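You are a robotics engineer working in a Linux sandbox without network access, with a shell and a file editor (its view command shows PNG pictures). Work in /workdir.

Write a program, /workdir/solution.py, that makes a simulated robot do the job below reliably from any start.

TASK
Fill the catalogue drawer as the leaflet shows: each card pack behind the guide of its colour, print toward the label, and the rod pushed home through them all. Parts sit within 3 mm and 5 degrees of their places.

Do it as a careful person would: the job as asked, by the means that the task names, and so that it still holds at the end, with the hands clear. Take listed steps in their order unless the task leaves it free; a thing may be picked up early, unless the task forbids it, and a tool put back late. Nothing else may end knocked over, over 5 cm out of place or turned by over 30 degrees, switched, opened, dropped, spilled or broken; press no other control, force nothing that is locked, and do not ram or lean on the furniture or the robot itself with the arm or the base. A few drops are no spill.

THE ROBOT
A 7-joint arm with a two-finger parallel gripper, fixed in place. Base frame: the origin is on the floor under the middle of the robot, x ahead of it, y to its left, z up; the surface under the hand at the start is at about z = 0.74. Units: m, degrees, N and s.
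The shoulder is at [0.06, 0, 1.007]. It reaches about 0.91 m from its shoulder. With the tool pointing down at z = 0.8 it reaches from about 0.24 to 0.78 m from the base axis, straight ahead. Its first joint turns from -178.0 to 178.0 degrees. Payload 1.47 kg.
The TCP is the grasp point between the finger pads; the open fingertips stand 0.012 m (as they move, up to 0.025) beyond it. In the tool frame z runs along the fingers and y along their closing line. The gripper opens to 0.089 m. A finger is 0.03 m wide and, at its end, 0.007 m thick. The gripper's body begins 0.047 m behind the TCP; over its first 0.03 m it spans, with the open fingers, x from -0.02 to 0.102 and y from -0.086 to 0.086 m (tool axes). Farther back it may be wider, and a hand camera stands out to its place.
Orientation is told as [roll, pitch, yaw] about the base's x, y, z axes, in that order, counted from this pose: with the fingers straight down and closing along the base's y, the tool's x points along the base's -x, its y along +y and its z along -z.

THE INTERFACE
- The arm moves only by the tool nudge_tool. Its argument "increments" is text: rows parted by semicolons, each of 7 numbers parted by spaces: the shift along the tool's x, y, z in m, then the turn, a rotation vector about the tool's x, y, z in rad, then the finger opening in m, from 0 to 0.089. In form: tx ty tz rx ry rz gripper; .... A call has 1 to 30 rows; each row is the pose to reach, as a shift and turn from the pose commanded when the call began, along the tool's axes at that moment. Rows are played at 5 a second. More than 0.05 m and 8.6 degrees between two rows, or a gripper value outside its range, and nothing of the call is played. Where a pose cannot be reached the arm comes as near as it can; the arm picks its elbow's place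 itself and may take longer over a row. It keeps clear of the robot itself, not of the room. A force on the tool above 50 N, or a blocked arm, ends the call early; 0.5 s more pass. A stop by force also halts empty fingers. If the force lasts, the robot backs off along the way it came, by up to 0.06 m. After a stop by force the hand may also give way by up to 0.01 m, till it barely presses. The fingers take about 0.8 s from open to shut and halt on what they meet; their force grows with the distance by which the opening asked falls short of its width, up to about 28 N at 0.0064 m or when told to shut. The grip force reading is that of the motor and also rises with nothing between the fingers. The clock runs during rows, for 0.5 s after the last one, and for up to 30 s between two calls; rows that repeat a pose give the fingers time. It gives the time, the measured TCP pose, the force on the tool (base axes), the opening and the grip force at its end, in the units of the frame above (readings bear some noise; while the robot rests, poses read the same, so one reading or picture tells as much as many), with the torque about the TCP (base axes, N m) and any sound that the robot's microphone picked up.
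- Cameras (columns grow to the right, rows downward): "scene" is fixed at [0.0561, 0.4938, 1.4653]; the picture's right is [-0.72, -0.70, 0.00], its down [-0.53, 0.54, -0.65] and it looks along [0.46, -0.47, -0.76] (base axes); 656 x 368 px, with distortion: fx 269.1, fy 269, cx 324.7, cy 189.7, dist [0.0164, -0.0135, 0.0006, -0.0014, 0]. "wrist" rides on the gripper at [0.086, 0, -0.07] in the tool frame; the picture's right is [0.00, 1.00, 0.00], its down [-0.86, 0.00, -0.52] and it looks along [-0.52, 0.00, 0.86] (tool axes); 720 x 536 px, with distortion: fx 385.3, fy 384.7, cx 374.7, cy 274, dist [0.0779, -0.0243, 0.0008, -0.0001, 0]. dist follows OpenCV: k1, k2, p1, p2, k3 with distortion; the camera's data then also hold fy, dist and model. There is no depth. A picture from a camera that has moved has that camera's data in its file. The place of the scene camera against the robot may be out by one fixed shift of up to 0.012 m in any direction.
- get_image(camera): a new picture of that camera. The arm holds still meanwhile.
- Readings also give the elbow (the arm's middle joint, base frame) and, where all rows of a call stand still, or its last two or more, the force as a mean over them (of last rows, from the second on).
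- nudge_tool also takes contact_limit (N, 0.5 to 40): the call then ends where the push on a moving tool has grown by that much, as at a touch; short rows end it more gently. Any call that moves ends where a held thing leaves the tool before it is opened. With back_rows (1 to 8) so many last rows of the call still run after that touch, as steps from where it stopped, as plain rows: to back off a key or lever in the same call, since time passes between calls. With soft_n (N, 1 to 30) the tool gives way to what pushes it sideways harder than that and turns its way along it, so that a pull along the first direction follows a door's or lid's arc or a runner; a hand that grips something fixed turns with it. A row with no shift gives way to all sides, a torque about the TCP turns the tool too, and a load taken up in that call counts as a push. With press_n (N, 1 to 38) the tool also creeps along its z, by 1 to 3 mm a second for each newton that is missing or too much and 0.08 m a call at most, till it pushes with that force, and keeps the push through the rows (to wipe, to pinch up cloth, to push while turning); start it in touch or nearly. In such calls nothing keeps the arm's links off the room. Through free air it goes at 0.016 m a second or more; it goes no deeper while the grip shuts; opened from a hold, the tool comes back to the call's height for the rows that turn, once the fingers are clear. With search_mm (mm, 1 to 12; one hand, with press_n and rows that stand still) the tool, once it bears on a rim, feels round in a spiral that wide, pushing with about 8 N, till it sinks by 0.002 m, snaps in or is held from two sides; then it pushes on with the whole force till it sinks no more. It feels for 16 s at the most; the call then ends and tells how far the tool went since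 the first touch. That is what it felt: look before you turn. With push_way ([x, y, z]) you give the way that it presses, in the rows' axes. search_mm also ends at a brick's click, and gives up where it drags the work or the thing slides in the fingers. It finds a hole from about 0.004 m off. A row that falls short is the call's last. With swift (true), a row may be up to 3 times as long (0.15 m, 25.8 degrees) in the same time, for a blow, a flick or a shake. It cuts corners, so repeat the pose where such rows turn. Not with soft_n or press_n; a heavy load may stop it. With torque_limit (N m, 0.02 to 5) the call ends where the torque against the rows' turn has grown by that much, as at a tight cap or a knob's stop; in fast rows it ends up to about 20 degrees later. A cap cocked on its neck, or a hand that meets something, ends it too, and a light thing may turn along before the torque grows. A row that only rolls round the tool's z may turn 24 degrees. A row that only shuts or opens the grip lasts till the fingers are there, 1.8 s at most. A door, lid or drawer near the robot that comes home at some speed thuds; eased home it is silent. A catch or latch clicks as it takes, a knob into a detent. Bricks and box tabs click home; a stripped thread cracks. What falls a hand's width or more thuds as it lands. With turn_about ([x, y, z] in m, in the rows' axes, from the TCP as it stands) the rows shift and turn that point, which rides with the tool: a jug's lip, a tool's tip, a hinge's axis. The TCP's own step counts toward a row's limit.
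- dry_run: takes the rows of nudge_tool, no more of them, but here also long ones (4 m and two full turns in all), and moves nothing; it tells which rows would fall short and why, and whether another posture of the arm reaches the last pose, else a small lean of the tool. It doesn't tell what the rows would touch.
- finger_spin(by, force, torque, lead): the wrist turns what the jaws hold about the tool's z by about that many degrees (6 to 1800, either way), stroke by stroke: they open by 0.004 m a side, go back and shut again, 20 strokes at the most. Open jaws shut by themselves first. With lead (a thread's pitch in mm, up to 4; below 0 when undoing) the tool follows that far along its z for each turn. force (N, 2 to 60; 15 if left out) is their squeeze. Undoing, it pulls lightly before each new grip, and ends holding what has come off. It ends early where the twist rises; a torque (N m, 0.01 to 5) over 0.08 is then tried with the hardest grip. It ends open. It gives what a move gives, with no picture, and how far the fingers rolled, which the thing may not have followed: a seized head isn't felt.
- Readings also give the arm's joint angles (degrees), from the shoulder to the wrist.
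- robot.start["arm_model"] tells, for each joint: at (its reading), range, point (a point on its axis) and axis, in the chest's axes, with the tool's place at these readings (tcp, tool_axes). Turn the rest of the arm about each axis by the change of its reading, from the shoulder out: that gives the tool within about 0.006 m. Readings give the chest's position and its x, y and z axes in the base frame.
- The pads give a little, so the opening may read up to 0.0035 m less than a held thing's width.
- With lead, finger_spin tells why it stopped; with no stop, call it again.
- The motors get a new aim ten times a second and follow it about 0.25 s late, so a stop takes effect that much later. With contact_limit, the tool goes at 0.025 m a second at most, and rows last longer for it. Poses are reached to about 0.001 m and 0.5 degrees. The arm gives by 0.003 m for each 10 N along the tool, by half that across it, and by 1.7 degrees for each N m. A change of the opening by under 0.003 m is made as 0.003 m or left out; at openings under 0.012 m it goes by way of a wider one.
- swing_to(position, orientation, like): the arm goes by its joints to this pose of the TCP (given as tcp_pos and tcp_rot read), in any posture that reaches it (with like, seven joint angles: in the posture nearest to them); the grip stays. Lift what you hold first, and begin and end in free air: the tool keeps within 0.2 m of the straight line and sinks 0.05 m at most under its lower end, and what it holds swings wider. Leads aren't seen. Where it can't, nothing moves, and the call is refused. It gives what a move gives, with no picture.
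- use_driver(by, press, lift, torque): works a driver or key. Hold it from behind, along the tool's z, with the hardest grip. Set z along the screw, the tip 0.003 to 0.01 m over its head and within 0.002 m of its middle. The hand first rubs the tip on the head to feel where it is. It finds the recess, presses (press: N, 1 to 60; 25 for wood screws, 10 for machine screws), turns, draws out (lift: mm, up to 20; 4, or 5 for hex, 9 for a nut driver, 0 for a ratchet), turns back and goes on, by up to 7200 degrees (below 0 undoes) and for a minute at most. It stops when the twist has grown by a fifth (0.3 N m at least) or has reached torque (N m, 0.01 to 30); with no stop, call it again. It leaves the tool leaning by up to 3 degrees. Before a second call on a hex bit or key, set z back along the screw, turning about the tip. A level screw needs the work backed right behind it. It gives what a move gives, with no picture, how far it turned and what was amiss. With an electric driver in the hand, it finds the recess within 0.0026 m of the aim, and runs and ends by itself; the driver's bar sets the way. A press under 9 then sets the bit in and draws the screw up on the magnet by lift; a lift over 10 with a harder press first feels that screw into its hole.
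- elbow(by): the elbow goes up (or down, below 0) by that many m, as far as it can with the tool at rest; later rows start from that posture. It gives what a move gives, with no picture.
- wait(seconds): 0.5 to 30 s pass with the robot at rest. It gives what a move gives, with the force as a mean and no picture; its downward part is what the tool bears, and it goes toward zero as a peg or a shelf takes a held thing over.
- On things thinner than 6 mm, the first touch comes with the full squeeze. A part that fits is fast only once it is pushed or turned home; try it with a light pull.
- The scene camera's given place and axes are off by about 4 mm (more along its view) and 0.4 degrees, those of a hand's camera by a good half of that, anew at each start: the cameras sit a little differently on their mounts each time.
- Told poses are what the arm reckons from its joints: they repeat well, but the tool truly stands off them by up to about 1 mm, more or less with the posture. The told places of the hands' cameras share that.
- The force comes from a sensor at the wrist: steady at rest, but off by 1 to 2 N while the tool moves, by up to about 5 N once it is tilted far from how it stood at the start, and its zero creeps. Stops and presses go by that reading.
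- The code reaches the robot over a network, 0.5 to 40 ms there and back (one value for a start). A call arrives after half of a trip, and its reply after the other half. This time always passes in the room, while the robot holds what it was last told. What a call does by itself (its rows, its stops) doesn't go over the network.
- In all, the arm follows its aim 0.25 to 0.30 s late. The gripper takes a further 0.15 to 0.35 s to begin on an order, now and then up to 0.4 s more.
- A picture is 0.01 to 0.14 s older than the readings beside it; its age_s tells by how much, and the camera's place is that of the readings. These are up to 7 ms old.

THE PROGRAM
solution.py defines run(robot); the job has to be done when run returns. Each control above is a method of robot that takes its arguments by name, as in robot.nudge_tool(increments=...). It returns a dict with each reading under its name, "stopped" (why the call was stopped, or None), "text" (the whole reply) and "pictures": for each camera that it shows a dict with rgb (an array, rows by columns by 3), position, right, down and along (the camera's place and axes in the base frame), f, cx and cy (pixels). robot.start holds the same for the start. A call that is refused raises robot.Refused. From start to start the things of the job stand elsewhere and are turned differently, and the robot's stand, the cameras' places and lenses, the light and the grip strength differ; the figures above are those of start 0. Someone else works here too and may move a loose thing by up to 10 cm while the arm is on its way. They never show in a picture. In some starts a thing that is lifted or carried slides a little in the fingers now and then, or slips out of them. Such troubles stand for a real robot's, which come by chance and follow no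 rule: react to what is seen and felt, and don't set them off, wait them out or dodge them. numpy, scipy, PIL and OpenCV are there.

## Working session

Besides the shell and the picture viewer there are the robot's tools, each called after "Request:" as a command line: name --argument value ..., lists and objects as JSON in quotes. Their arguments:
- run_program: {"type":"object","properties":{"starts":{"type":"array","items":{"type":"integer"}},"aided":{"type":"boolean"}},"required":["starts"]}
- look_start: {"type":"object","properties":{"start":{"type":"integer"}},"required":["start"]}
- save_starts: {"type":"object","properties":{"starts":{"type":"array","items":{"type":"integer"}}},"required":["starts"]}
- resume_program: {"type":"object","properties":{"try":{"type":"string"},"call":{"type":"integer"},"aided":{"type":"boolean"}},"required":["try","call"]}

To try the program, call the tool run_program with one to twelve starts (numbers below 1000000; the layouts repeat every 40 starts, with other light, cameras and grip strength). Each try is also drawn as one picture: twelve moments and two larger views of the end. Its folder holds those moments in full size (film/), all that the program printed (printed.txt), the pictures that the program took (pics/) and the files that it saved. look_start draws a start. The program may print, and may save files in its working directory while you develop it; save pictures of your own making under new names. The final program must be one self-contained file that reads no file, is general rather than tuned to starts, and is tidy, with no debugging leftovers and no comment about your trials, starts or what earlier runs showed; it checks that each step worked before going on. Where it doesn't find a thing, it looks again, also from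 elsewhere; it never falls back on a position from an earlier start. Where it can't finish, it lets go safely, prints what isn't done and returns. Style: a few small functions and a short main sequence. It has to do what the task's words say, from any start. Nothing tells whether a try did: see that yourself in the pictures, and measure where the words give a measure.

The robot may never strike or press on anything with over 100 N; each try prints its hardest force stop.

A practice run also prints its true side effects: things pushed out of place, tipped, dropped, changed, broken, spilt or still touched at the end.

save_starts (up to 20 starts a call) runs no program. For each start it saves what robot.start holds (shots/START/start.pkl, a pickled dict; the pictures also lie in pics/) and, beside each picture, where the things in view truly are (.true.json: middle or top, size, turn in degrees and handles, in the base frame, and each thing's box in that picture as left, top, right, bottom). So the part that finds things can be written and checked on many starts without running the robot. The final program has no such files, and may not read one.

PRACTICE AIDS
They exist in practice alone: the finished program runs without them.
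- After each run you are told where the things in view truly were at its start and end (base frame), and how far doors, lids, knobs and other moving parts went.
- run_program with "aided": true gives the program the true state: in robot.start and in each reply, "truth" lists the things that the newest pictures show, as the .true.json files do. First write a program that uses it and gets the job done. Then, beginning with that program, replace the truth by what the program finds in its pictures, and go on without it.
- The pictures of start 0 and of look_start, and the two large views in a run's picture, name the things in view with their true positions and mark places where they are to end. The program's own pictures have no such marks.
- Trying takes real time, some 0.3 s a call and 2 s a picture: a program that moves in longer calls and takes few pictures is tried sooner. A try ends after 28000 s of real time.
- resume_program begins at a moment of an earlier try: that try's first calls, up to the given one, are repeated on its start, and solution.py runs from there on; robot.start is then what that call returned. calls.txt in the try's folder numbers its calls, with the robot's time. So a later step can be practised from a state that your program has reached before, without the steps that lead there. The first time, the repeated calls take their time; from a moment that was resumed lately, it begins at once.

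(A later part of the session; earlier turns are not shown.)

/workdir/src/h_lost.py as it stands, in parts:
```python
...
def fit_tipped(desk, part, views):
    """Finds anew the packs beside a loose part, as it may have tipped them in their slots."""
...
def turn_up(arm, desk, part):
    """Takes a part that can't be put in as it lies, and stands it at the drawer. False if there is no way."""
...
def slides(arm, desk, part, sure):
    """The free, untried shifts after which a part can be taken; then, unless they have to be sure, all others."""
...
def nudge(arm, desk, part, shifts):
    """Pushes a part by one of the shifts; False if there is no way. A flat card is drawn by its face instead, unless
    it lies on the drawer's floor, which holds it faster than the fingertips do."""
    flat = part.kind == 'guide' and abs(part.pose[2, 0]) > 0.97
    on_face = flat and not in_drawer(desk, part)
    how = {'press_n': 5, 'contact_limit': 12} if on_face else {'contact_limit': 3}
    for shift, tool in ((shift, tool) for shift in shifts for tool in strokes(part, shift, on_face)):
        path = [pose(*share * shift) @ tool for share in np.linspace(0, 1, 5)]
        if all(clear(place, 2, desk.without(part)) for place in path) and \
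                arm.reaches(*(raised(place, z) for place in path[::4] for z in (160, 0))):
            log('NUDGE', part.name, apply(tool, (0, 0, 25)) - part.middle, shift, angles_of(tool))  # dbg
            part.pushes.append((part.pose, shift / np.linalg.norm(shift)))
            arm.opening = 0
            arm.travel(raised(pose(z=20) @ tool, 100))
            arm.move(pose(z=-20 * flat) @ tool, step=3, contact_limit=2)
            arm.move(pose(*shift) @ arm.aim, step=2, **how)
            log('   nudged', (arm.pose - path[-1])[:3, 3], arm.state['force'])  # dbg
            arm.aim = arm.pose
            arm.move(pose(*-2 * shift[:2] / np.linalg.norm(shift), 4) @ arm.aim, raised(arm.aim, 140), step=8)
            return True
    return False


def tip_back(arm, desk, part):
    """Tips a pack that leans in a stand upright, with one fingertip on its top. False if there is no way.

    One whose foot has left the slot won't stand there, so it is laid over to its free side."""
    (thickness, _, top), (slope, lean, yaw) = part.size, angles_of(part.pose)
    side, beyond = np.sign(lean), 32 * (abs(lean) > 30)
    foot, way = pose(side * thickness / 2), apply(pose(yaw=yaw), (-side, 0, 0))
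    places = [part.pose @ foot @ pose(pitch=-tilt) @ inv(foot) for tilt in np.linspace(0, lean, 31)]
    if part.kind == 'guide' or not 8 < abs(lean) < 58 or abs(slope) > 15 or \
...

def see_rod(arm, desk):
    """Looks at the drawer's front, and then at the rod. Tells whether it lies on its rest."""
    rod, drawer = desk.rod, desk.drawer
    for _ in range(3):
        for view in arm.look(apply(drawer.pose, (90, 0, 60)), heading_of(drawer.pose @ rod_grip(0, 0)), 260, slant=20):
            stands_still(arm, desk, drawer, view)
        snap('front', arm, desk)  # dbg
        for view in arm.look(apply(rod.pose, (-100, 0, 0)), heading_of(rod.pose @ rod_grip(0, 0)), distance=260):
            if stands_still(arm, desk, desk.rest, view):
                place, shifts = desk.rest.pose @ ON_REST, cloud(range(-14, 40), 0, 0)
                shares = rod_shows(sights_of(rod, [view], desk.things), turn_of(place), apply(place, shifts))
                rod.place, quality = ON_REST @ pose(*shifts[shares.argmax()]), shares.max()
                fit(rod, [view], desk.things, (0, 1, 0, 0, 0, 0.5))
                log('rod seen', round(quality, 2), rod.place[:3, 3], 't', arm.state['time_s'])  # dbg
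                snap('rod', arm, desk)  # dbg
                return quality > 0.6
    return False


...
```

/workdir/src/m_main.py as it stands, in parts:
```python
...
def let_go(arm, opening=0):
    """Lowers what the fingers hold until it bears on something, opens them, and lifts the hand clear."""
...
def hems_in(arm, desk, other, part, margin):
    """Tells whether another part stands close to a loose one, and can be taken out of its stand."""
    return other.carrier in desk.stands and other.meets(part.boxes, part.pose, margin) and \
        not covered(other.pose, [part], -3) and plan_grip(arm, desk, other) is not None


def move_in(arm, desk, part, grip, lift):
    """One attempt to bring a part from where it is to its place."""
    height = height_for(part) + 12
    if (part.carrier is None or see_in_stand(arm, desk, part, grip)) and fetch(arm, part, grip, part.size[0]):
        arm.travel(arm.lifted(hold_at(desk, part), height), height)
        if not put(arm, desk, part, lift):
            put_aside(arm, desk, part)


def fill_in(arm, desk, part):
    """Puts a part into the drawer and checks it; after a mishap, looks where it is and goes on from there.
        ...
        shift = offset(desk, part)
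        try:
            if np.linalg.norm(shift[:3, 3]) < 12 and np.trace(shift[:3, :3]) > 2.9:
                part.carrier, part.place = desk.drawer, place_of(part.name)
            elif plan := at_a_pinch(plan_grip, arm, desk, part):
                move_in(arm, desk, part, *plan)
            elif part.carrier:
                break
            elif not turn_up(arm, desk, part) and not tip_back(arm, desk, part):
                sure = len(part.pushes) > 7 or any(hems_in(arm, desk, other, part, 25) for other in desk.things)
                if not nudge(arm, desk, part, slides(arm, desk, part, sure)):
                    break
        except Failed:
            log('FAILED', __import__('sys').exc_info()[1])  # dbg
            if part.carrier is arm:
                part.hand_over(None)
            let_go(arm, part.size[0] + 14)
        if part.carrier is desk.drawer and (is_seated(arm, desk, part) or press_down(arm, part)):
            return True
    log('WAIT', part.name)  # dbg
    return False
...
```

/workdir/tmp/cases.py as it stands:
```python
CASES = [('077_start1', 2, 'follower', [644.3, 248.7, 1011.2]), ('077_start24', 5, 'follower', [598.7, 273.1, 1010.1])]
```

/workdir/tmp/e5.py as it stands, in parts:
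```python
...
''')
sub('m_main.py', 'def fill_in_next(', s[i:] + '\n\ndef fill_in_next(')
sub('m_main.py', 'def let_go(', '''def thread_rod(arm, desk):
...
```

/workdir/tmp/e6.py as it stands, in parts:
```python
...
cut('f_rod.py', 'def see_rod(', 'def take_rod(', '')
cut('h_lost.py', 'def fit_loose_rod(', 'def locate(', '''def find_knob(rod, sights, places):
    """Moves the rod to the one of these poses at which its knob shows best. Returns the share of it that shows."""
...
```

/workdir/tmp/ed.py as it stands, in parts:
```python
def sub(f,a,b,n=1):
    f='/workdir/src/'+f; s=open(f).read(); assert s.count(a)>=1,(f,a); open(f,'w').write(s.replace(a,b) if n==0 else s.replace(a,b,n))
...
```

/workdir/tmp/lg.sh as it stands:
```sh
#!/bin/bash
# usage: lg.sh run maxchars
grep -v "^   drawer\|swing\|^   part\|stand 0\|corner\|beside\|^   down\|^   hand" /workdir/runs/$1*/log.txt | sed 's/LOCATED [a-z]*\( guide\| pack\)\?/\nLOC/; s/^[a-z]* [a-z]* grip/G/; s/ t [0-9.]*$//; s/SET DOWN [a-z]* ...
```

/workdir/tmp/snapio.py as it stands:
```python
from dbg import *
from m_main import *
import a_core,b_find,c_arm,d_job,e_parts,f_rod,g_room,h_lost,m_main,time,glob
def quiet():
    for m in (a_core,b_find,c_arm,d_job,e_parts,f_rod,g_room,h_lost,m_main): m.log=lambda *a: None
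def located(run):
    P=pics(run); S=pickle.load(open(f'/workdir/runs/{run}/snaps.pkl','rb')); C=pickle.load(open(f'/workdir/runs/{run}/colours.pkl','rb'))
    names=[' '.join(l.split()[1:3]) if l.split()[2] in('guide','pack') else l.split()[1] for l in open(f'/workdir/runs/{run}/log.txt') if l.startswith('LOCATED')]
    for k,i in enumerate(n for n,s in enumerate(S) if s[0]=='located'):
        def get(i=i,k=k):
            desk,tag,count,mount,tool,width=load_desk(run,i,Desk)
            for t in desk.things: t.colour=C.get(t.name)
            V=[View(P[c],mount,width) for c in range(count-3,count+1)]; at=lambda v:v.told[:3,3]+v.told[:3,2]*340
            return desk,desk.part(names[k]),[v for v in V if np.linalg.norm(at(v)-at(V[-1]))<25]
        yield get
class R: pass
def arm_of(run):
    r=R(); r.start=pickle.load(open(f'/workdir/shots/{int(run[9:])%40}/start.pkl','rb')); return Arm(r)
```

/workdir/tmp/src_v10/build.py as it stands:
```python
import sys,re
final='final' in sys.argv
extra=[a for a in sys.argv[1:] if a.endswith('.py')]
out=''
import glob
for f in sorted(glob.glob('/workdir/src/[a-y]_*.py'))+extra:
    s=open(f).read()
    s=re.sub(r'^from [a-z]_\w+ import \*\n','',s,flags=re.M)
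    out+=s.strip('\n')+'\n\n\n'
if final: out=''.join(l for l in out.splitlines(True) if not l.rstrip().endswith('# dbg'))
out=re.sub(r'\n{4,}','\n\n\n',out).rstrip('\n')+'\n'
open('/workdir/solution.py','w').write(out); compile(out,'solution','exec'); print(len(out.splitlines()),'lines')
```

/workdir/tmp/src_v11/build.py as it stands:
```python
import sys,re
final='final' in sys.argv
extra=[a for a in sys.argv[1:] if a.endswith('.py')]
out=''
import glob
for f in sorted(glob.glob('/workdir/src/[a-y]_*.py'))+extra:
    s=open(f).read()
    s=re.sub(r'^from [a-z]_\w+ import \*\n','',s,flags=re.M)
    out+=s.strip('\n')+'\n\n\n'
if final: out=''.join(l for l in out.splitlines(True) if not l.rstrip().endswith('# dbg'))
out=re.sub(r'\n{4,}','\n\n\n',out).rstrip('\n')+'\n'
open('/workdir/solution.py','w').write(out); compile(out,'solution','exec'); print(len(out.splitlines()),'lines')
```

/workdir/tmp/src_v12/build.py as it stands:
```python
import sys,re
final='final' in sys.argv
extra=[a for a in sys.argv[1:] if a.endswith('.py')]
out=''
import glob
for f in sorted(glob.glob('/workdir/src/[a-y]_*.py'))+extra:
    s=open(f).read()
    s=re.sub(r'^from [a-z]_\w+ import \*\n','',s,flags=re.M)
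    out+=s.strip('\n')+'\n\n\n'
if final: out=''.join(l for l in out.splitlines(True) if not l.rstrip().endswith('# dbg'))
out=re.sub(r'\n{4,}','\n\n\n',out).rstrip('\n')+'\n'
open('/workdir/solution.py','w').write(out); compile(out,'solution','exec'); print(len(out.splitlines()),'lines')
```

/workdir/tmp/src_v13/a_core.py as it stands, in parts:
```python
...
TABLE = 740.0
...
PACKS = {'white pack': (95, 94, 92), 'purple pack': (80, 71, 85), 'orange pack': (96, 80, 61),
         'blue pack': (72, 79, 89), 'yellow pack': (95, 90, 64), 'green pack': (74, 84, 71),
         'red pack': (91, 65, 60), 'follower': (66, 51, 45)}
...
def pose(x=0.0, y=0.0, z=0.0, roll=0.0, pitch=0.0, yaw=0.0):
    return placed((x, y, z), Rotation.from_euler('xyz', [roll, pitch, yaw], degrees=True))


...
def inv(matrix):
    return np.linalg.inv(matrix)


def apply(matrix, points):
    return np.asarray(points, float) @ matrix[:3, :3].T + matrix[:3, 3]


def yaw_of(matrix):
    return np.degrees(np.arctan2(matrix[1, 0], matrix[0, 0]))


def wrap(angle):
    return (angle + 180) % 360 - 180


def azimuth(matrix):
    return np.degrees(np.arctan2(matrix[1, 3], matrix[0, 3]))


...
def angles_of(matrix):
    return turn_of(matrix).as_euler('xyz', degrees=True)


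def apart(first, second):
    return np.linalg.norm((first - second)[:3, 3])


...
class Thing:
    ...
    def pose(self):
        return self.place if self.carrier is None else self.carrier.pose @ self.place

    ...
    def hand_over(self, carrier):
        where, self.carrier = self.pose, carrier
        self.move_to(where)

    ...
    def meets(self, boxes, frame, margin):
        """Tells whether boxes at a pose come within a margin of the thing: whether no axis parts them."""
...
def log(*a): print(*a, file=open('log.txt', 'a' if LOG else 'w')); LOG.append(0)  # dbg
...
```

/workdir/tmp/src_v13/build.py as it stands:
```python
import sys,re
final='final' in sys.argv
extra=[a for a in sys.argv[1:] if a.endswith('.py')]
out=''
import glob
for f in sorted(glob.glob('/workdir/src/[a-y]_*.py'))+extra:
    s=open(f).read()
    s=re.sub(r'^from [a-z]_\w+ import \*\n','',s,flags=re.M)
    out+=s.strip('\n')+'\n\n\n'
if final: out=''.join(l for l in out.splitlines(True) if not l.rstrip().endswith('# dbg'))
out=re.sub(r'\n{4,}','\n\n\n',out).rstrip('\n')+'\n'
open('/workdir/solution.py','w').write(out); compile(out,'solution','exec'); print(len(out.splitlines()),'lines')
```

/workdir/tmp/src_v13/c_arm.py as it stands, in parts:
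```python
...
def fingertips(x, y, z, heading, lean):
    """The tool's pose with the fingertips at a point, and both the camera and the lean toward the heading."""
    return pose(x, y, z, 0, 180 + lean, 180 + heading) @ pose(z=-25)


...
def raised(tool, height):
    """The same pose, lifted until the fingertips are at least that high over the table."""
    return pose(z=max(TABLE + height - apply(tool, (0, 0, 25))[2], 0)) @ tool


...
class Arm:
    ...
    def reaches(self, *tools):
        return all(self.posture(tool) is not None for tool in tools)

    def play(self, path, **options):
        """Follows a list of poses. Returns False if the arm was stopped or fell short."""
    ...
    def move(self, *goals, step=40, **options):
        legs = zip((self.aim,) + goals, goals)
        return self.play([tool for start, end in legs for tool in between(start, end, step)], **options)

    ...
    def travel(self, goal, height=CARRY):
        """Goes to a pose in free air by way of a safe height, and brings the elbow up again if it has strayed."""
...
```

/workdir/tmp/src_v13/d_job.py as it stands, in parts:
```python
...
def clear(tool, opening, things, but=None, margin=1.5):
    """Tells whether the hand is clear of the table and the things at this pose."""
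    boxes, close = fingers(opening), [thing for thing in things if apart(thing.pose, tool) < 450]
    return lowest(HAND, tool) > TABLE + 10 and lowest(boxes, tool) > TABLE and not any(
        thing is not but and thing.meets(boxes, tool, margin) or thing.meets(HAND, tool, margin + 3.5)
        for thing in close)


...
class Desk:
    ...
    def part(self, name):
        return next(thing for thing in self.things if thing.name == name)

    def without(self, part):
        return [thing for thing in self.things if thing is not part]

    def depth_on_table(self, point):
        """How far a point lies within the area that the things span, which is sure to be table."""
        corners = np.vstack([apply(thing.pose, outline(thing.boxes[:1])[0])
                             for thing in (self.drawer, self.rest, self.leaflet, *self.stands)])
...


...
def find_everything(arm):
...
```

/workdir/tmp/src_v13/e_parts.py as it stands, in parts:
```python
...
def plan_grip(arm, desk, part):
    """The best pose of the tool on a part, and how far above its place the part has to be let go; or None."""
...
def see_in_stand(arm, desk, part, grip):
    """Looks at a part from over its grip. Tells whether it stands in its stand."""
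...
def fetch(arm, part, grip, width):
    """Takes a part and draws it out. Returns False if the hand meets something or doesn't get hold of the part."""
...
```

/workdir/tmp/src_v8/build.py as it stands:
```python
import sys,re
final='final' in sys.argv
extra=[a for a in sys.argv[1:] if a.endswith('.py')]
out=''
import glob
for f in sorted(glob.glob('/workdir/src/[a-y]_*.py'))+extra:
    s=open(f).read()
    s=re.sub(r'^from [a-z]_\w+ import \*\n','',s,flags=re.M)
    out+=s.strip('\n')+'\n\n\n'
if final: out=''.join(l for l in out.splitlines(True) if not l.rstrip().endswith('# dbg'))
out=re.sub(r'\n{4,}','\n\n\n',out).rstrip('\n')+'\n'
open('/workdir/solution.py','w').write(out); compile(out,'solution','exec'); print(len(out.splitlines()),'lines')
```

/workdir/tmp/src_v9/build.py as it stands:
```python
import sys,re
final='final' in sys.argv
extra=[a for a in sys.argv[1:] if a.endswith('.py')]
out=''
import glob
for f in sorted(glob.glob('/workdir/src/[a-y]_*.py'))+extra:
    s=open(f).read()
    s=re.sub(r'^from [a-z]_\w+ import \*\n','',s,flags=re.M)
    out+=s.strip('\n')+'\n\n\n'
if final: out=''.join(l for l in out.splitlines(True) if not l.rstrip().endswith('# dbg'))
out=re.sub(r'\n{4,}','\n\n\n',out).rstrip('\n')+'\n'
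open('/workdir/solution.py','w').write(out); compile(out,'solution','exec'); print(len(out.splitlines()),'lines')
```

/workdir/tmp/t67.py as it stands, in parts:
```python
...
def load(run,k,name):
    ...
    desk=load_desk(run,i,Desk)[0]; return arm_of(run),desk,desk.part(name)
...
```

```bash
cd /workdir/tmp; python mkcases.py 39_236:3; cd ../src; python build.py ../tmp/res.py ../tmp/cases.py ../tmp/x24.py; ls ../runs | tail -3; df -h /workdir | tail -1; du -sh /workdir/runs
```

```text
039_start236 164 follower
1847 lines
083_start1441
084_start1441
085_start1441
/dev/vda        252G  9.6G   72G  12% /
7.8G	/workdir/runs
```

```bash
cd /workdir/tmp; cat > x26.py <<'E'
def run(robot):
    rng = np.random.default_rng(int(robot.start['tcp_pos'][0] * 1e4) + 1)
    arm = Arm(robot); desk = find_everything(arm); part = desk.part('follower'); home = part.pose
    grip, _ = plan_grip(arm, desk, part)
    see_in_stand(arm, desk, part, grip); fetch(arm, part, grip, 14)
    for _ in range(3000):
        place = pose(*home[:2, 3] + rng.uniform(-220, 220, 2), TABLE + 8, yaw=yaw_of(home) + rng.uniform(-40, 40))
        s = rng.choice((-1, 1)); tool = place @ pose(pitch=25 * s) @ grip
        if desk.depth_on_table(place[:3, 3]) > 40 and arm.reaches(tool) and clear(tool, 30, desk.without(part)) and not any(
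                t.meets(part.boxes, place @ pose(pitch=90 * s), 12) for t in desk.without(part)):
            break
    try:
        arm.travel(raised(tool, 180), 180); arm.move(tool, step=8, contact_limit=4)
    except Failed: pass
    arm.grip(60); part.hand_over(None); arm.move(raised(arm.aim, 150))
    try:
        print(fill_in(arm, desk, part))
    except Failed as f: print(f)
    let_go(arm)
E
cd ../src; python build.py ../tmp/x26.py
```

```text
1834 lines
```

Request:
run_program --starts '[1,7,18,24,33]'

```text
start 1: the program ran to its end; ended at 280 s after 127 calls; force stops 0; side effects: none; picture: runs/087_start1/film.png
truly, at the start (base frame, m): catalogue drawer middle [0.652, -0.034, 0.787], turned -88.0 degrees; guide card middle [0.546, -0.384, 0.793], turned -98.0 degrees; card pack middle [0.67, 0.307, 0.783], turned -92.0 degrees; guide card middle [0.531, -0.491, 0.793], turned -98.0 degrees; card pack middle [0.441, 0.343, 0.783], turned -92.0 degrees; guide card middle [0.561, -0.277, 0.793], turned -98.0 degrees; card pack middle [0.435, 0.176, 0.783], turned -92.0 degrees; guide card middle [0.541, -0.419, 0.793], turned -98.0 degrees; card pack middle [0.667, 0.251, 0.783], turned -92.0 degrees; guide card middle [0.556, -0.312, 0.793], turned -98.0 degrees; card pack middle [0.437, 0.232, 0.783], turned -92.0 degrees; guide card middle [0.536, -0.455, 0.793], turned -98.0 degrees; card pack middle [0.672, 0.363, 0.783], turned -92.0 degrees; guide card middle [0.551, -0.348, 0.793], turned -98.0 degrees; card pack middle [0.439, 0.288, 0.783], turned -92.0 degrees; follower block middle [0.665, 0.195, 0.785], turned -92.0 degrees
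truly, at the end (base frame, m): catalogue drawer middle [0.652, -0.034, 0.787], turned -88.0 degrees; guide card middle [0.546, -0.384, 0.793], turned -98.0 degrees; card pack middle [0.67, 0.307, 0.783], turned -92.0 degrees; guide card middle [0.531, -0.491, 0.793], turned -98.0 degrees; card pack middle [0.441, 0.343, 0.783], turned -92.0 degrees; guide card middle [0.561, -0.277, 0.793], turned -98.0 degrees; card pack middle [0.435, 0.176, 0.783], turned -92.0 degrees; guide card middle [0.541, -0.419, 0.793], turned -98.0 degrees; card pack middle [0.667, 0.251, 0.783], turned -92.0 degrees; guide card middle [0.556, -0.312, 0.793], turned -98.0 degrees; card pack middle [0.437, 0.232, 0.783], turned -92.0 degrees; guide card middle [0.536, -0.455, 0.793], turned -98.0 degrees; card pack middle [0.672, 0.363, 0.783], turned -92.0 degrees; guide card middle [0.551, -0.348, 0.793], turned -98.0 degrees; card pack middle [0.439, 0.288, 0.783], turned -92.0 degrees; follower block middle [0.646, 0.093, 0.793], turned -88.0 degrees
True

start 7: the program ran to its end; ended at 294 s after 129 calls; force stops 0; side effects: none; picture: runs/087_start7/film.png
truly, at the start (base frame, m): catalogue drawer middle [0.71, 0.016, 0.787], turned -108.0 degrees; guide card middle [0.548, -0.348, 0.793], turned -112.0 degrees; card pack middle [0.668, 0.388, 0.783], turned -99.0 degrees; guide card middle [0.508, -0.449, 0.793], turned -112.0 degrees; card pack middle [0.478, 0.444, 0.783], turned -92.0 degrees; guide card middle [0.588, -0.248, 0.793], turned -112.0 degrees; card pack middle [0.472, 0.276, 0.783], turned -92.0 degrees; guide card middle [0.534, -0.382, 0.793], turned -112.0 degrees; card pack middle [0.659, 0.333, 0.783], turned -99.0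 degrees; guide card middle [0.574, -0.281, 0.793], turned -112.0 degrees; card pack middle [0.474, 0.332, 0.783], turned -92.0 degrees; guide card middle [0.521, -0.415, 0.793], turned -112.0 degrees; card pack middle [0.677, 0.444, 0.783], turned -99.0 degrees; guide card middle [0.561, -0.315, 0.793], turned -112.0 degrees; card pack middle [0.476, 0.388, 0.783], turned -92.0 degrees; follower block middle [0.65, 0.278, 0.785], turned -99.0 degrees
truly, at the end (base frame, m): catalogue drawer middle [0.709, 0.016, 0.787], turned -108.0 degrees; guide card middle [0.548, -0.348, 0.793], turned -112.0 degrees; card pack middle [0.668, 0.388, 0.783], turned -99.0 degrees; guide card middle [0.508, -0.449, 0.793], turned -112.0 degrees; card pack middle [0.478, 0.444, 0.783], turned -92.0 degrees; guide card middle [0.588, -0.248, 0.793], turned -112.0 degrees; card pack middle [0.472, 0.276, 0.783], turned -92.0 degrees; guide card middle [0.534, -0.382, 0.793], turned -112.0 degrees; card pack middle [0.659, 0.333, 0.783], turned -99.0 degrees; guide card middle [0.574, -0.281, 0.793], turned -112.0 degrees; card pack middle [0.474, 0.332, 0.783], turned -92.0 degrees; guide card middle [0.521, -0.415, 0.793], turned -112.0 degrees; card pack middle [0.677, 0.444, 0.783], turned -99.0 degrees; guide card middle [0.561, -0.315, 0.793], turned -112.0 degrees; card pack middle [0.476, 0.388, 0.783], turned -92.0 degrees; follower block middle [0.75, 0.136, 0.793], turned -108.0 degrees
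True

start 18: the program ran to its end; ended at 469 s after 193 calls; force stops 0; side effects: none; picture: runs/087_start18/film.png
truly, at the start (base frame, m): catalogue drawer middle [0.624, -0.064, 0.787], turned 79.0 degrees; guide card middle [0.564, -0.443, 0.793], turned -81.0 degrees; card pack middle [0.686, 0.267, 0.783], turned -98.0 degrees; guide card middle [0.58, -0.55, 0.793], turned -81.0 degrees; card pack middle [0.425, 0.323, 0.783], turned -91.0 degrees; guide card middle [0.548, -0.336, 0.793], turned -81.0 degrees; card pack middle [0.422, 0.155, 0.783], turned -91.0 degrees; guide card middle [0.569, -0.479, 0.793], turned -81.0 degrees; card pack middle [0.678, 0.211, 0.783], turned -98.0 degrees; guide card middle [0.553, -0.372, 0.793], turned -81.0 degrees; card pack middle [0.423, 0.211, 0.783], turned -91.0 degrees; guide card middle [0.574, -0.514, 0.793], turned -81.0 degrees; card pack middle [0.694, 0.322, 0.783], turned -98.0 degrees; guide card middle [0.558, -0.408, 0.793], turned -81.0 degrees; card pack middle [0.424, 0.267, 0.783], turned -91.0 degrees; follower block middle [0.67, 0.156, 0.785], turned -98.0 degrees
truly, at the end (base frame, m): catalogue drawer middle [0.625, -0.064, 0.787], turned 79.0 degrees; guide card middle [0.564, -0.443, 0.793], turned -81.0 degrees; card pack middle [0.686, 0.267, 0.783], turned -98.0 degrees; guide card middle [0.58, -0.55, 0.793], turned -81.0 degrees; card pack middle [0.425, 0.323, 0.783], turned -91.0 degrees; guide card middle [0.548, -0.336, 0.793], turned -81.0 degrees; card pack middle [0.422, 0.155, 0.783], turned -91.0 degrees; guide card middle [0.569, -0.479, 0.793], turned -81.0 degrees; card pack middle [0.678, 0.211, 0.783], turned -98.0 degrees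; guide card middle [0.553, -0.372, 0.793], turned -81.0 degrees; card pack middle [0.423, 0.211, 0.783], turned -91.0 degrees; guide card middle [0.574, -0.514, 0.793], turned -81.0 degrees; card pack middle [0.694, 0.322, 0.783], turned -98.0 degrees; guide card middle [0.558, -0.408, 0.793], turned -81.0 degrees; card pack middle [0.424, 0.267, 0.783], turned -91.0 degrees; follower block middle [0.6, -0.188, 0.793], turned -101.0 degrees
True

start 24: the program ran to its end; ended at 295 s after 131 calls; force stops 0; side effects: none; picture: runs/087_start24/film.png
truly, at the start (base frame, m): catalogue drawer middle [0.587, 0.003, 0.787], turned -89.0 degrees; guide card middle [0.492, -0.409, 0.793], turned -114.0 degrees; card pack middle [0.629, 0.325, 0.783], turned -91.0 degrees; guide card middle [0.448, -0.508, 0.793], turned -114.0 degrees; card pack middle [0.39, 0.335, 0.783], turned -89.0 degrees; guide card middle [0.535, -0.31, 0.793], turned -114.0 degrees; card pack middle [0.393, 0.167, 0.783], turned -89.0 degrees; guide card middle [0.477, -0.442, 0.793], turned -114.0 degrees; card pack middle [0.628, 0.269, 0.783], turned -91.0 degrees; guide card middle [0.521, -0.343, 0.793], turned -114.0 degrees; card pack middle [0.392, 0.223, 0.783], turned -89.0 degrees; guide card middle [0.463, -0.475, 0.793], turned -114.0 degrees; card pack middle [0.63, 0.381, 0.783], turned -91.0 degrees; guide card middle [0.506, -0.376, 0.793], turned -114.0 degrees; card pack middle [0.391, 0.279, 0.783], turned -89.0 degrees; follower block middle [0.626, 0.213, 0.785], turned -91.0 degrees
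truly, at the end (base frame, m): catalogue drawer middle [0.587, 0.003, 0.787], turned -89.0 degrees; guide card middle [0.492, -0.409, 0.793], turned -114.0 degrees; card pack middle [0.629, 0.325, 0.783], turned -91.0 degrees; guide card middle [0.448, -0.508, 0.793], turned -114.0 degrees; card pack middle [0.39, 0.335, 0.783], turned -89.0 degrees; guide card middle [0.535, -0.31, 0.793], turned -114.0 degrees; card pack middle [0.393, 0.167, 0.783], turned -89.0 degrees; guide card middle [0.477, -0.442, 0.793], turned -114.0 degrees; card pack middle [0.628, 0.269, 0.783], turned -91.0 degrees; guide card middle [0.521, -0.343, 0.793], turned -114.0 degrees; card pack middle [0.392, 0.223, 0.783], turned -89.0 degrees; guide card middle [0.463, -0.475, 0.793], turned -114.0 degrees; card pack middle [0.63, 0.381, 0.783], turned -91.0 degrees; guide card middle [0.506, -0.376, 0.793], turned -114.0 degrees; card pack middle [0.391, 0.279, 0.783], turned -89.0 degrees; follower block middle [0.584, 0.129, 0.793], turned -89.0 degrees
True

start 33: the program ran to its end; ended at 269 s after 124 calls; force stops 0; side effects: none; picture: runs/087_start33/film.png
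truly, at the start (base frame, m): catalogue drawer middle [0.654, 0.061, 0.787], turned -79.0 degrees; guide card middle [0.512, -0.293, 0.793], turned -84.0 degrees; card pack middle [0.653, 0.399, 0.783], turned -100.0 degrees; guide card middle [0.524, -0.4, 0.793], turned -84.0 degrees; card pack middle [0.453, 0.451, 0.783], turned -89.0 degrees; guide card middle [0.5, -0.186, 0.793], turned -84.0 degrees; card pack middle [0.457, 0.283, 0.783], turned -89.0 degrees; guide card middle [0.516, -0.329, 0.793], turned -84.0 degrees; card pack middle [0.643, 0.344, 0.783], turned -100.0 degrees; guide card middle [0.504, -0.221, 0.793], turned -84.0 degrees; card pack middle [0.456, 0.339, 0.783], turned -89.0 degrees; guide card middle [0.52, -0.365, 0.793], turned -84.0 degrees; card pack middle [0.662, 0.454, 0.783], turned -100.0 degrees; guide card middle [0.508, -0.257, 0.793], turned -84.0 degrees; card pack middle [0.455, 0.395, 0.783], turned -89.0 degrees; follower block middle [0.634, 0.289, 0.785], turned -100.0 degrees
truly, at the end (base frame, m): catalogue drawer middle [0.654, 0.062, 0.787], turned -79.0 degrees; guide card middle [0.512, -0.293, 0.793], turned -84.0 degrees; card pack middle [0.653, 0.399, 0.783], turned -100.0 degrees; guide card middle [0.524, -0.4, 0.793], turned -84.0 degrees; card pack middle [0.453, 0.451, 0.783], turned -89.0 degrees; guide card middle [0.5, -0.186, 0.793], turned -84.0 degrees; card pack middle [0.457, 0.283, 0.783], turned -89.0 degrees; guide card middle [0.516, -0.329, 0.793], turned -84.0 degrees; card pack middle [0.643, 0.344, 0.783], turned -100.0 degrees; guide card middle [0.504, -0.221, 0.793], turned -84.0 degrees; card pack middle [0.456, 0.339, 0.783], turned -89.0 degrees; guide card middle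 [0.52, -0.365, 0.793], turned -84.0 degrees; card pack middle [0.662, 0.454, 0.783], turned -100.0 degrees; guide card middle [0.508, -0.257, 0.793], turned -84.0 degrees; card pack middle [0.455, 0.395, 0.783], turned -89.0 degrees; follower block middle [0.629, 0.185, 0.793], turned -79.0 degrees
True
```

```bash
cd /workdir; for d in $(ls runs | tail -5); do echo $d; tmp/lg.sh $d 9000 | grep "^LOC" | cut -c1-330 | head -7; done
```

```text
087_start1
087_start18
LOC 0.92 0.53 [465 48 749] [-13 -79 -92]|AGAIN near rod rest [2.9 0.7]|RG 78 [-168 -26 -21] [-90 0 0]|follower grip [-12 53 39] [-90 -0 60]| stop [-0.2 0.5 -4.6] [-0.1, 0.1, 1.4]| gripped 78 18 [-1.7, -0.2, 4.6]| stop [35 0.5 -1.1] [-0.2, -0.4, -1.5]| stop [0.5 0 -4.5] [-0.3, -0.6, -0.1]|SET[-0.5 -0 0.5] [-0.3, -0.6, -0.1]| stop
LOC 0.81 0.4 [686 44 896] [-90 0 78]|follower grip [0 0 54] [180 15 -90]| gripped 0.0 20 [-0.5, -0.1, -0.2]
LOC 0.83 0.54 [674 -52 761] [-164 90 0]
LOC 0.58 0.58 [674 -51 761] [-164 90 0]|RG 78 [-180 15 -105] [90 12 -90]|follower grip [7.7 19 39] [90 -0 75]| gripped 78 16 [-1.0, 0.4, 1.7]| stop [-0.1 -0.6 -3.5] [-0.4, -0.3, 0.4]|SET[0.1 0.6 -0.5] [-0.4, -0.3, 0.4]
LOC 0.9 0.22 [539 -76 802] [90 13 -11]|follower grip [0 20 54] [-180 -50 -90]| gripped 14 28 [-0.4, 0.2, 0.2]| placed 0.83 [-0.1 -0.2 0.1] [0 0 -0.1]|
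087_start24
LOC 1.0 0.6 [803 151 747] [-51 -90 0]|RG 78 [-180 15 -141] [-90 -12 -90]|follower grip [-16 28 39] [90 -0 -105]| stop [70 73 -5] [0.4, -0.3, 0.4]| stop [20 4.9 1.2] [0.6, -0.5, 0.4]| stop [-0.4 -0.3 -4.7] [-0.2, -0.5, 1.1]| gripped 78 18 [0.6, -1.0, 3.2]| stop [-264 -200 47] [0.4, -0.3, -0.4]| stop [-0.4 -0.1 -4.4] [-0.1, -1.0, 
LOC 0.82 0.25 [505 0.9 803] [-90 -14 -179]|follower grip [0 -20 54] [180 -50 90]| gripped 14 27 [-1.0, -0.4, 0.5]| placed 0.58 [0.5 -0.2 -1] [-0.1 0.2 0]|
087_start33
LOC 0.95 0.56 [455 161 747] [-82 -90 0]|RG 78 [180 -45 7.2] [-90 -12 -90]|follower grip [-7.6 -19 39] [-90 0 45]| stop [0.1 -0.6 -3.5] [-0.3, 0.0, 1.0]| gripped 78 18 [-1.3, -1.1, 5.7]| stop [-0.2 0.4 -3.5] [0.0, -0.2, 0.0]|SET[0.2 -0.4 -0.5] [0.0, -0.2, 0.0]
LOC 0.88 0.24 [574 44 802] [-90 -13 -168]|follower grip [0 -20 54] [180 -50 90]| gripped 14 27 [0.0, -0.4, 0.8]| placed 0.92 [-0.1 0.9 -0.4] [-0 0.3 -0.1]|
087_start7
LOC 0.97 0.54 [543 149 747] [-91 -90 0]|RG 78 [-180 15 178] [-90 -12 -90]|follower grip [-16 40 39] [90 -0 -105]| stop [-0.1 -0.3 -3.2] [-1.1, -0.2, 0.8]| gripped 78 16 [-0.4, -1.4, 3.2]| stop [0.8 -0.4 -5.1] [-1.8, -1.0, -0.6]|SET[-0.8 0.4 1.1] [-1.8, -1.0, -0.6]
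LOC 0.85 0.27 [666 144 801] [-90 -15 161]|follower grip [0 -38 54] [180 -50 90]| stop [19 -68 -3.7] [-0.5, -0.3, 0.3]| gripped 14 27 [-0.1, 0.4, 0.0]| placed 0.65 [-0.1 -0.2 0.8] [-0.4 0.2 -0]|
```

```bash
cd /workdir/src; python - <<'E'
s=open('h_lost.py').read()
a=s.index('def tip_back'); b=s.index('def see_rod')
s=s[:a]+'''def leans_in_stand(desk, part):
    slope, lean, _ = angles_of(part.pose)
    return part.name in PACKS and 8 < abs(lean) < 58 and abs(slope) < 15 and \\
        any(stand.meets(part.boxes, part.pose, 4) for stand in desk.stands)


def tipping_arc(part):
    """The way in which a leaning pack turns upright, and the tool's poses with one fingertip on its top meanwhile."""
    (thickness, _, top), (_, lean, yaw) = part.size, angles_of(part.pose)
    side, heading = np.sign(lean), min(yaw + 90, yaw - 90, key=lambda angle: abs(wrap(angle - azimuth(part.pose))))
    foot, way = part.pose @ pose(side * thickness / 2), apply(pose(yaw=yaw), (-side, 0, 0))
    spots = [apply(foot @ pose(pitch=-tilt), (side * (3 - thickness), 0, top)) for tilt in np.linspace(0, lean, 31)]
    return way, [fingertips(*spot + 10 * way, heading, 0) for spot in spots]


def tip_back(arm, desk, part):
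    """Tips a pack that leans in a stand upright. False if there is no way.

    One whose foot has left the slot won't stand there, so it is laid over to its free side."""
    (way, (first, *arc)), beyond = tipping_arc(part), 32 * (abs(part.pose[2, 0]) > 0.5)
    end = pose(*(part.pose[:3, 3] + beyond * way)[:2], TABLE + 26, yaw=yaw_of(part.pose))
    if sum(way @ tried > 0.99 for _, tried in part.pushes) > 2 or not arm.reaches(raised(first, 160), arc[-1]) or \\
            any(other.meets(part.boxes, end, 0) for other in desk.without(part)) or \\
            not all(clear(tool, 20, desk.things, part, -5) for tool in arc):
        return False
    log('NUDGE upright', part.name, angles_of(part.pose))  # dbg
    part.pushes.append((part.pose, way))
    arm.opening = 20
    arm.travel(raised(first, 100))
    arm.move(pose(z=-6) @ first, step=2, contact_limit=2)
    arm.play([arm.aim @ inv(first) @ tool for tool in arc], press_n=3, contact_limit=12)
    log('   nudged', (arm.pose - arc[-1])[:3, 3], arm.state['force'])  # dbg
    if beyond and apart(arm.pose, arc[-1]) < 15:
        arm.move(pose(*beyond * way[:2], -4) @ arm.aim, step=2, press_n=3, contact_limit=12)
    arm.move(raised(arm.aim, 140), step=8)
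    return True


'''+s[b:]
s=s.replace('''            log('   nudged', (arm.pose - path[-1])[:3, 3], arm.state['force'])  # dbg
            arm.aim = arm.pose
''','''            log('   nudged', (arm.pose - path[-1])[:3, 3], arm.state['force'])  # dbg
''')
open('h_lost.py','w').write(s)
E
grep -n "press_n" *.py | cut -c1-150
PYTHONPATH=/workdir/tmp python - <<'E'
from ed import sub
sub('m_main.py','''            elif not turn_up(arm, desk, part) and not tip_back(arm, desk, part):
                sure = len(part.pushes) > 7 or any(hems_in(arm, desk, other, part, 25) for other in desk.things)
                if not nudge(arm, desk, part, slides(arm, desk, part, sure)):
                    break
''','''            elif not turn_up(arm, desk, part) and not work_free(arm, desk, part):
                break
''')
sub('m_main.py','''def move_in(arm''','''def work_free(arm, desk, part):
    """Tips or pushes a part that can't be taken as it lies. False if there is no way."""
    if leans_in_stand(desk, part) and tip_back(arm, desk, part):
        return True
    sure = len(part.pushes) > 7 or any(hems_in(arm, desk, other, part, 25) for other in desk.things)
    return nudge(arm, desk, part, slides(arm, desk, part, sure))


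def move_in(arm''')
E
```

```text
h_lost.py:367:    how = {'press_n': 5, 'contact_limit': 12} if on_face else {'contact_limit': 3}
h_lost.py:414:    arm.play([arm.aim @ inv(first) @ tool for tool in arc], press_n=3, contact_limit=12)
h_lost.py:417:        arm.move(pose(*beyond * way[:2], -4) @ arm.aim, step=2, press_n=3, contact_limit=12)
```

```bash
cd /workdir/src; PYTHONPATH=/workdir/tmp python - <<'E'
from ed import sub
sub('h_lost.py','''            log('   nudged', (arm.pose - path[-1])[:3, 3], arm.state['force'])  # dbg
''','''            log('   nudged', (arm.pose - path[-1])[:3, 3], arm.state['force'])  # dbg
            arm.aim = arm.pose
''')
sub('h_lost.py','''    if beyond and apart(arm.pose, arc[-1]) < 15:
        arm.move(pose(*beyond * way[:2], -4) @ arm.aim, step=2, press_n=3, contact_limit=12)
''','''    arm.aim = arm.pose
    if beyond and apart(arm.pose, arc[-1]) < 15:
        arm.move(pose(*beyond * way[:2], -4) @ arm.aim, step=2, press_n=3, contact_limit=12)
        arm.aim = arm.pose
''')
E
cp -r ../src ../tmp/src_v14; python build.py; cd ../tmp; cat > t101.py <<'E'
from t67 import *
# false alarms of fit_tipped on recorded looks
R=[r for r in pickle.load(open('marks.pkl','rb')) if r[0]<'077']
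def one(r):
    run,k=r[:2]; desk,part,views=list(located(run))[k]()
    before={t.name:t.pose for t in desk.things}; fit_tipped(desk,part,views)
    return ' '.join(f'{run[1:3]}_{run[9:]}:{k}({part.name}>{t.name} {angles_of(t.pose)[1]:.0f})' for t in desk.things if t.name in PACKS and not np.allclose(before[t.name],t.pose,atol=1e-3))
def near(r):
    try: arm,desk,part=None,*load(r[0],r[1],r[2])[1:]
    except Exception: return False
    return any(p.name in PACKS and p.carrier is not desk.drawer and p.meets(part.boxes,part.pose,90) for p in desk.without(part))
if __name__=='__main__':
    R=[r for r in R if near(r)]; print(len(R))
    with Pool(2) as p: print('; '.join(filter(None,p.map(one,R,1))))
E
time python t101.py
```

```text
1826 lines
54
55_270:0(purple pack>red pack 22); 67_270:0(purple pack>red pack 22); 70_270:0(purple pack>red pack 21)
real	1m3.709s
user	1m46.871s
sys	0m4.729s
```

```bash
cd /workdir/tmp; python t95.py 70_270:0; tail -2 ../runs/070_start270/printed.txt
```

```text
70_270:0 blue pack 0.9 -1.0 | red pack 0.92 21.0 | purple pack 0.94 0.52 [646.88 386.76 756.3 ] [  0.11  55.16 -96.76]
resumed located [0.1 0.4 0. ]
purple pack; orange guide; orange pack; blue guide; 
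```

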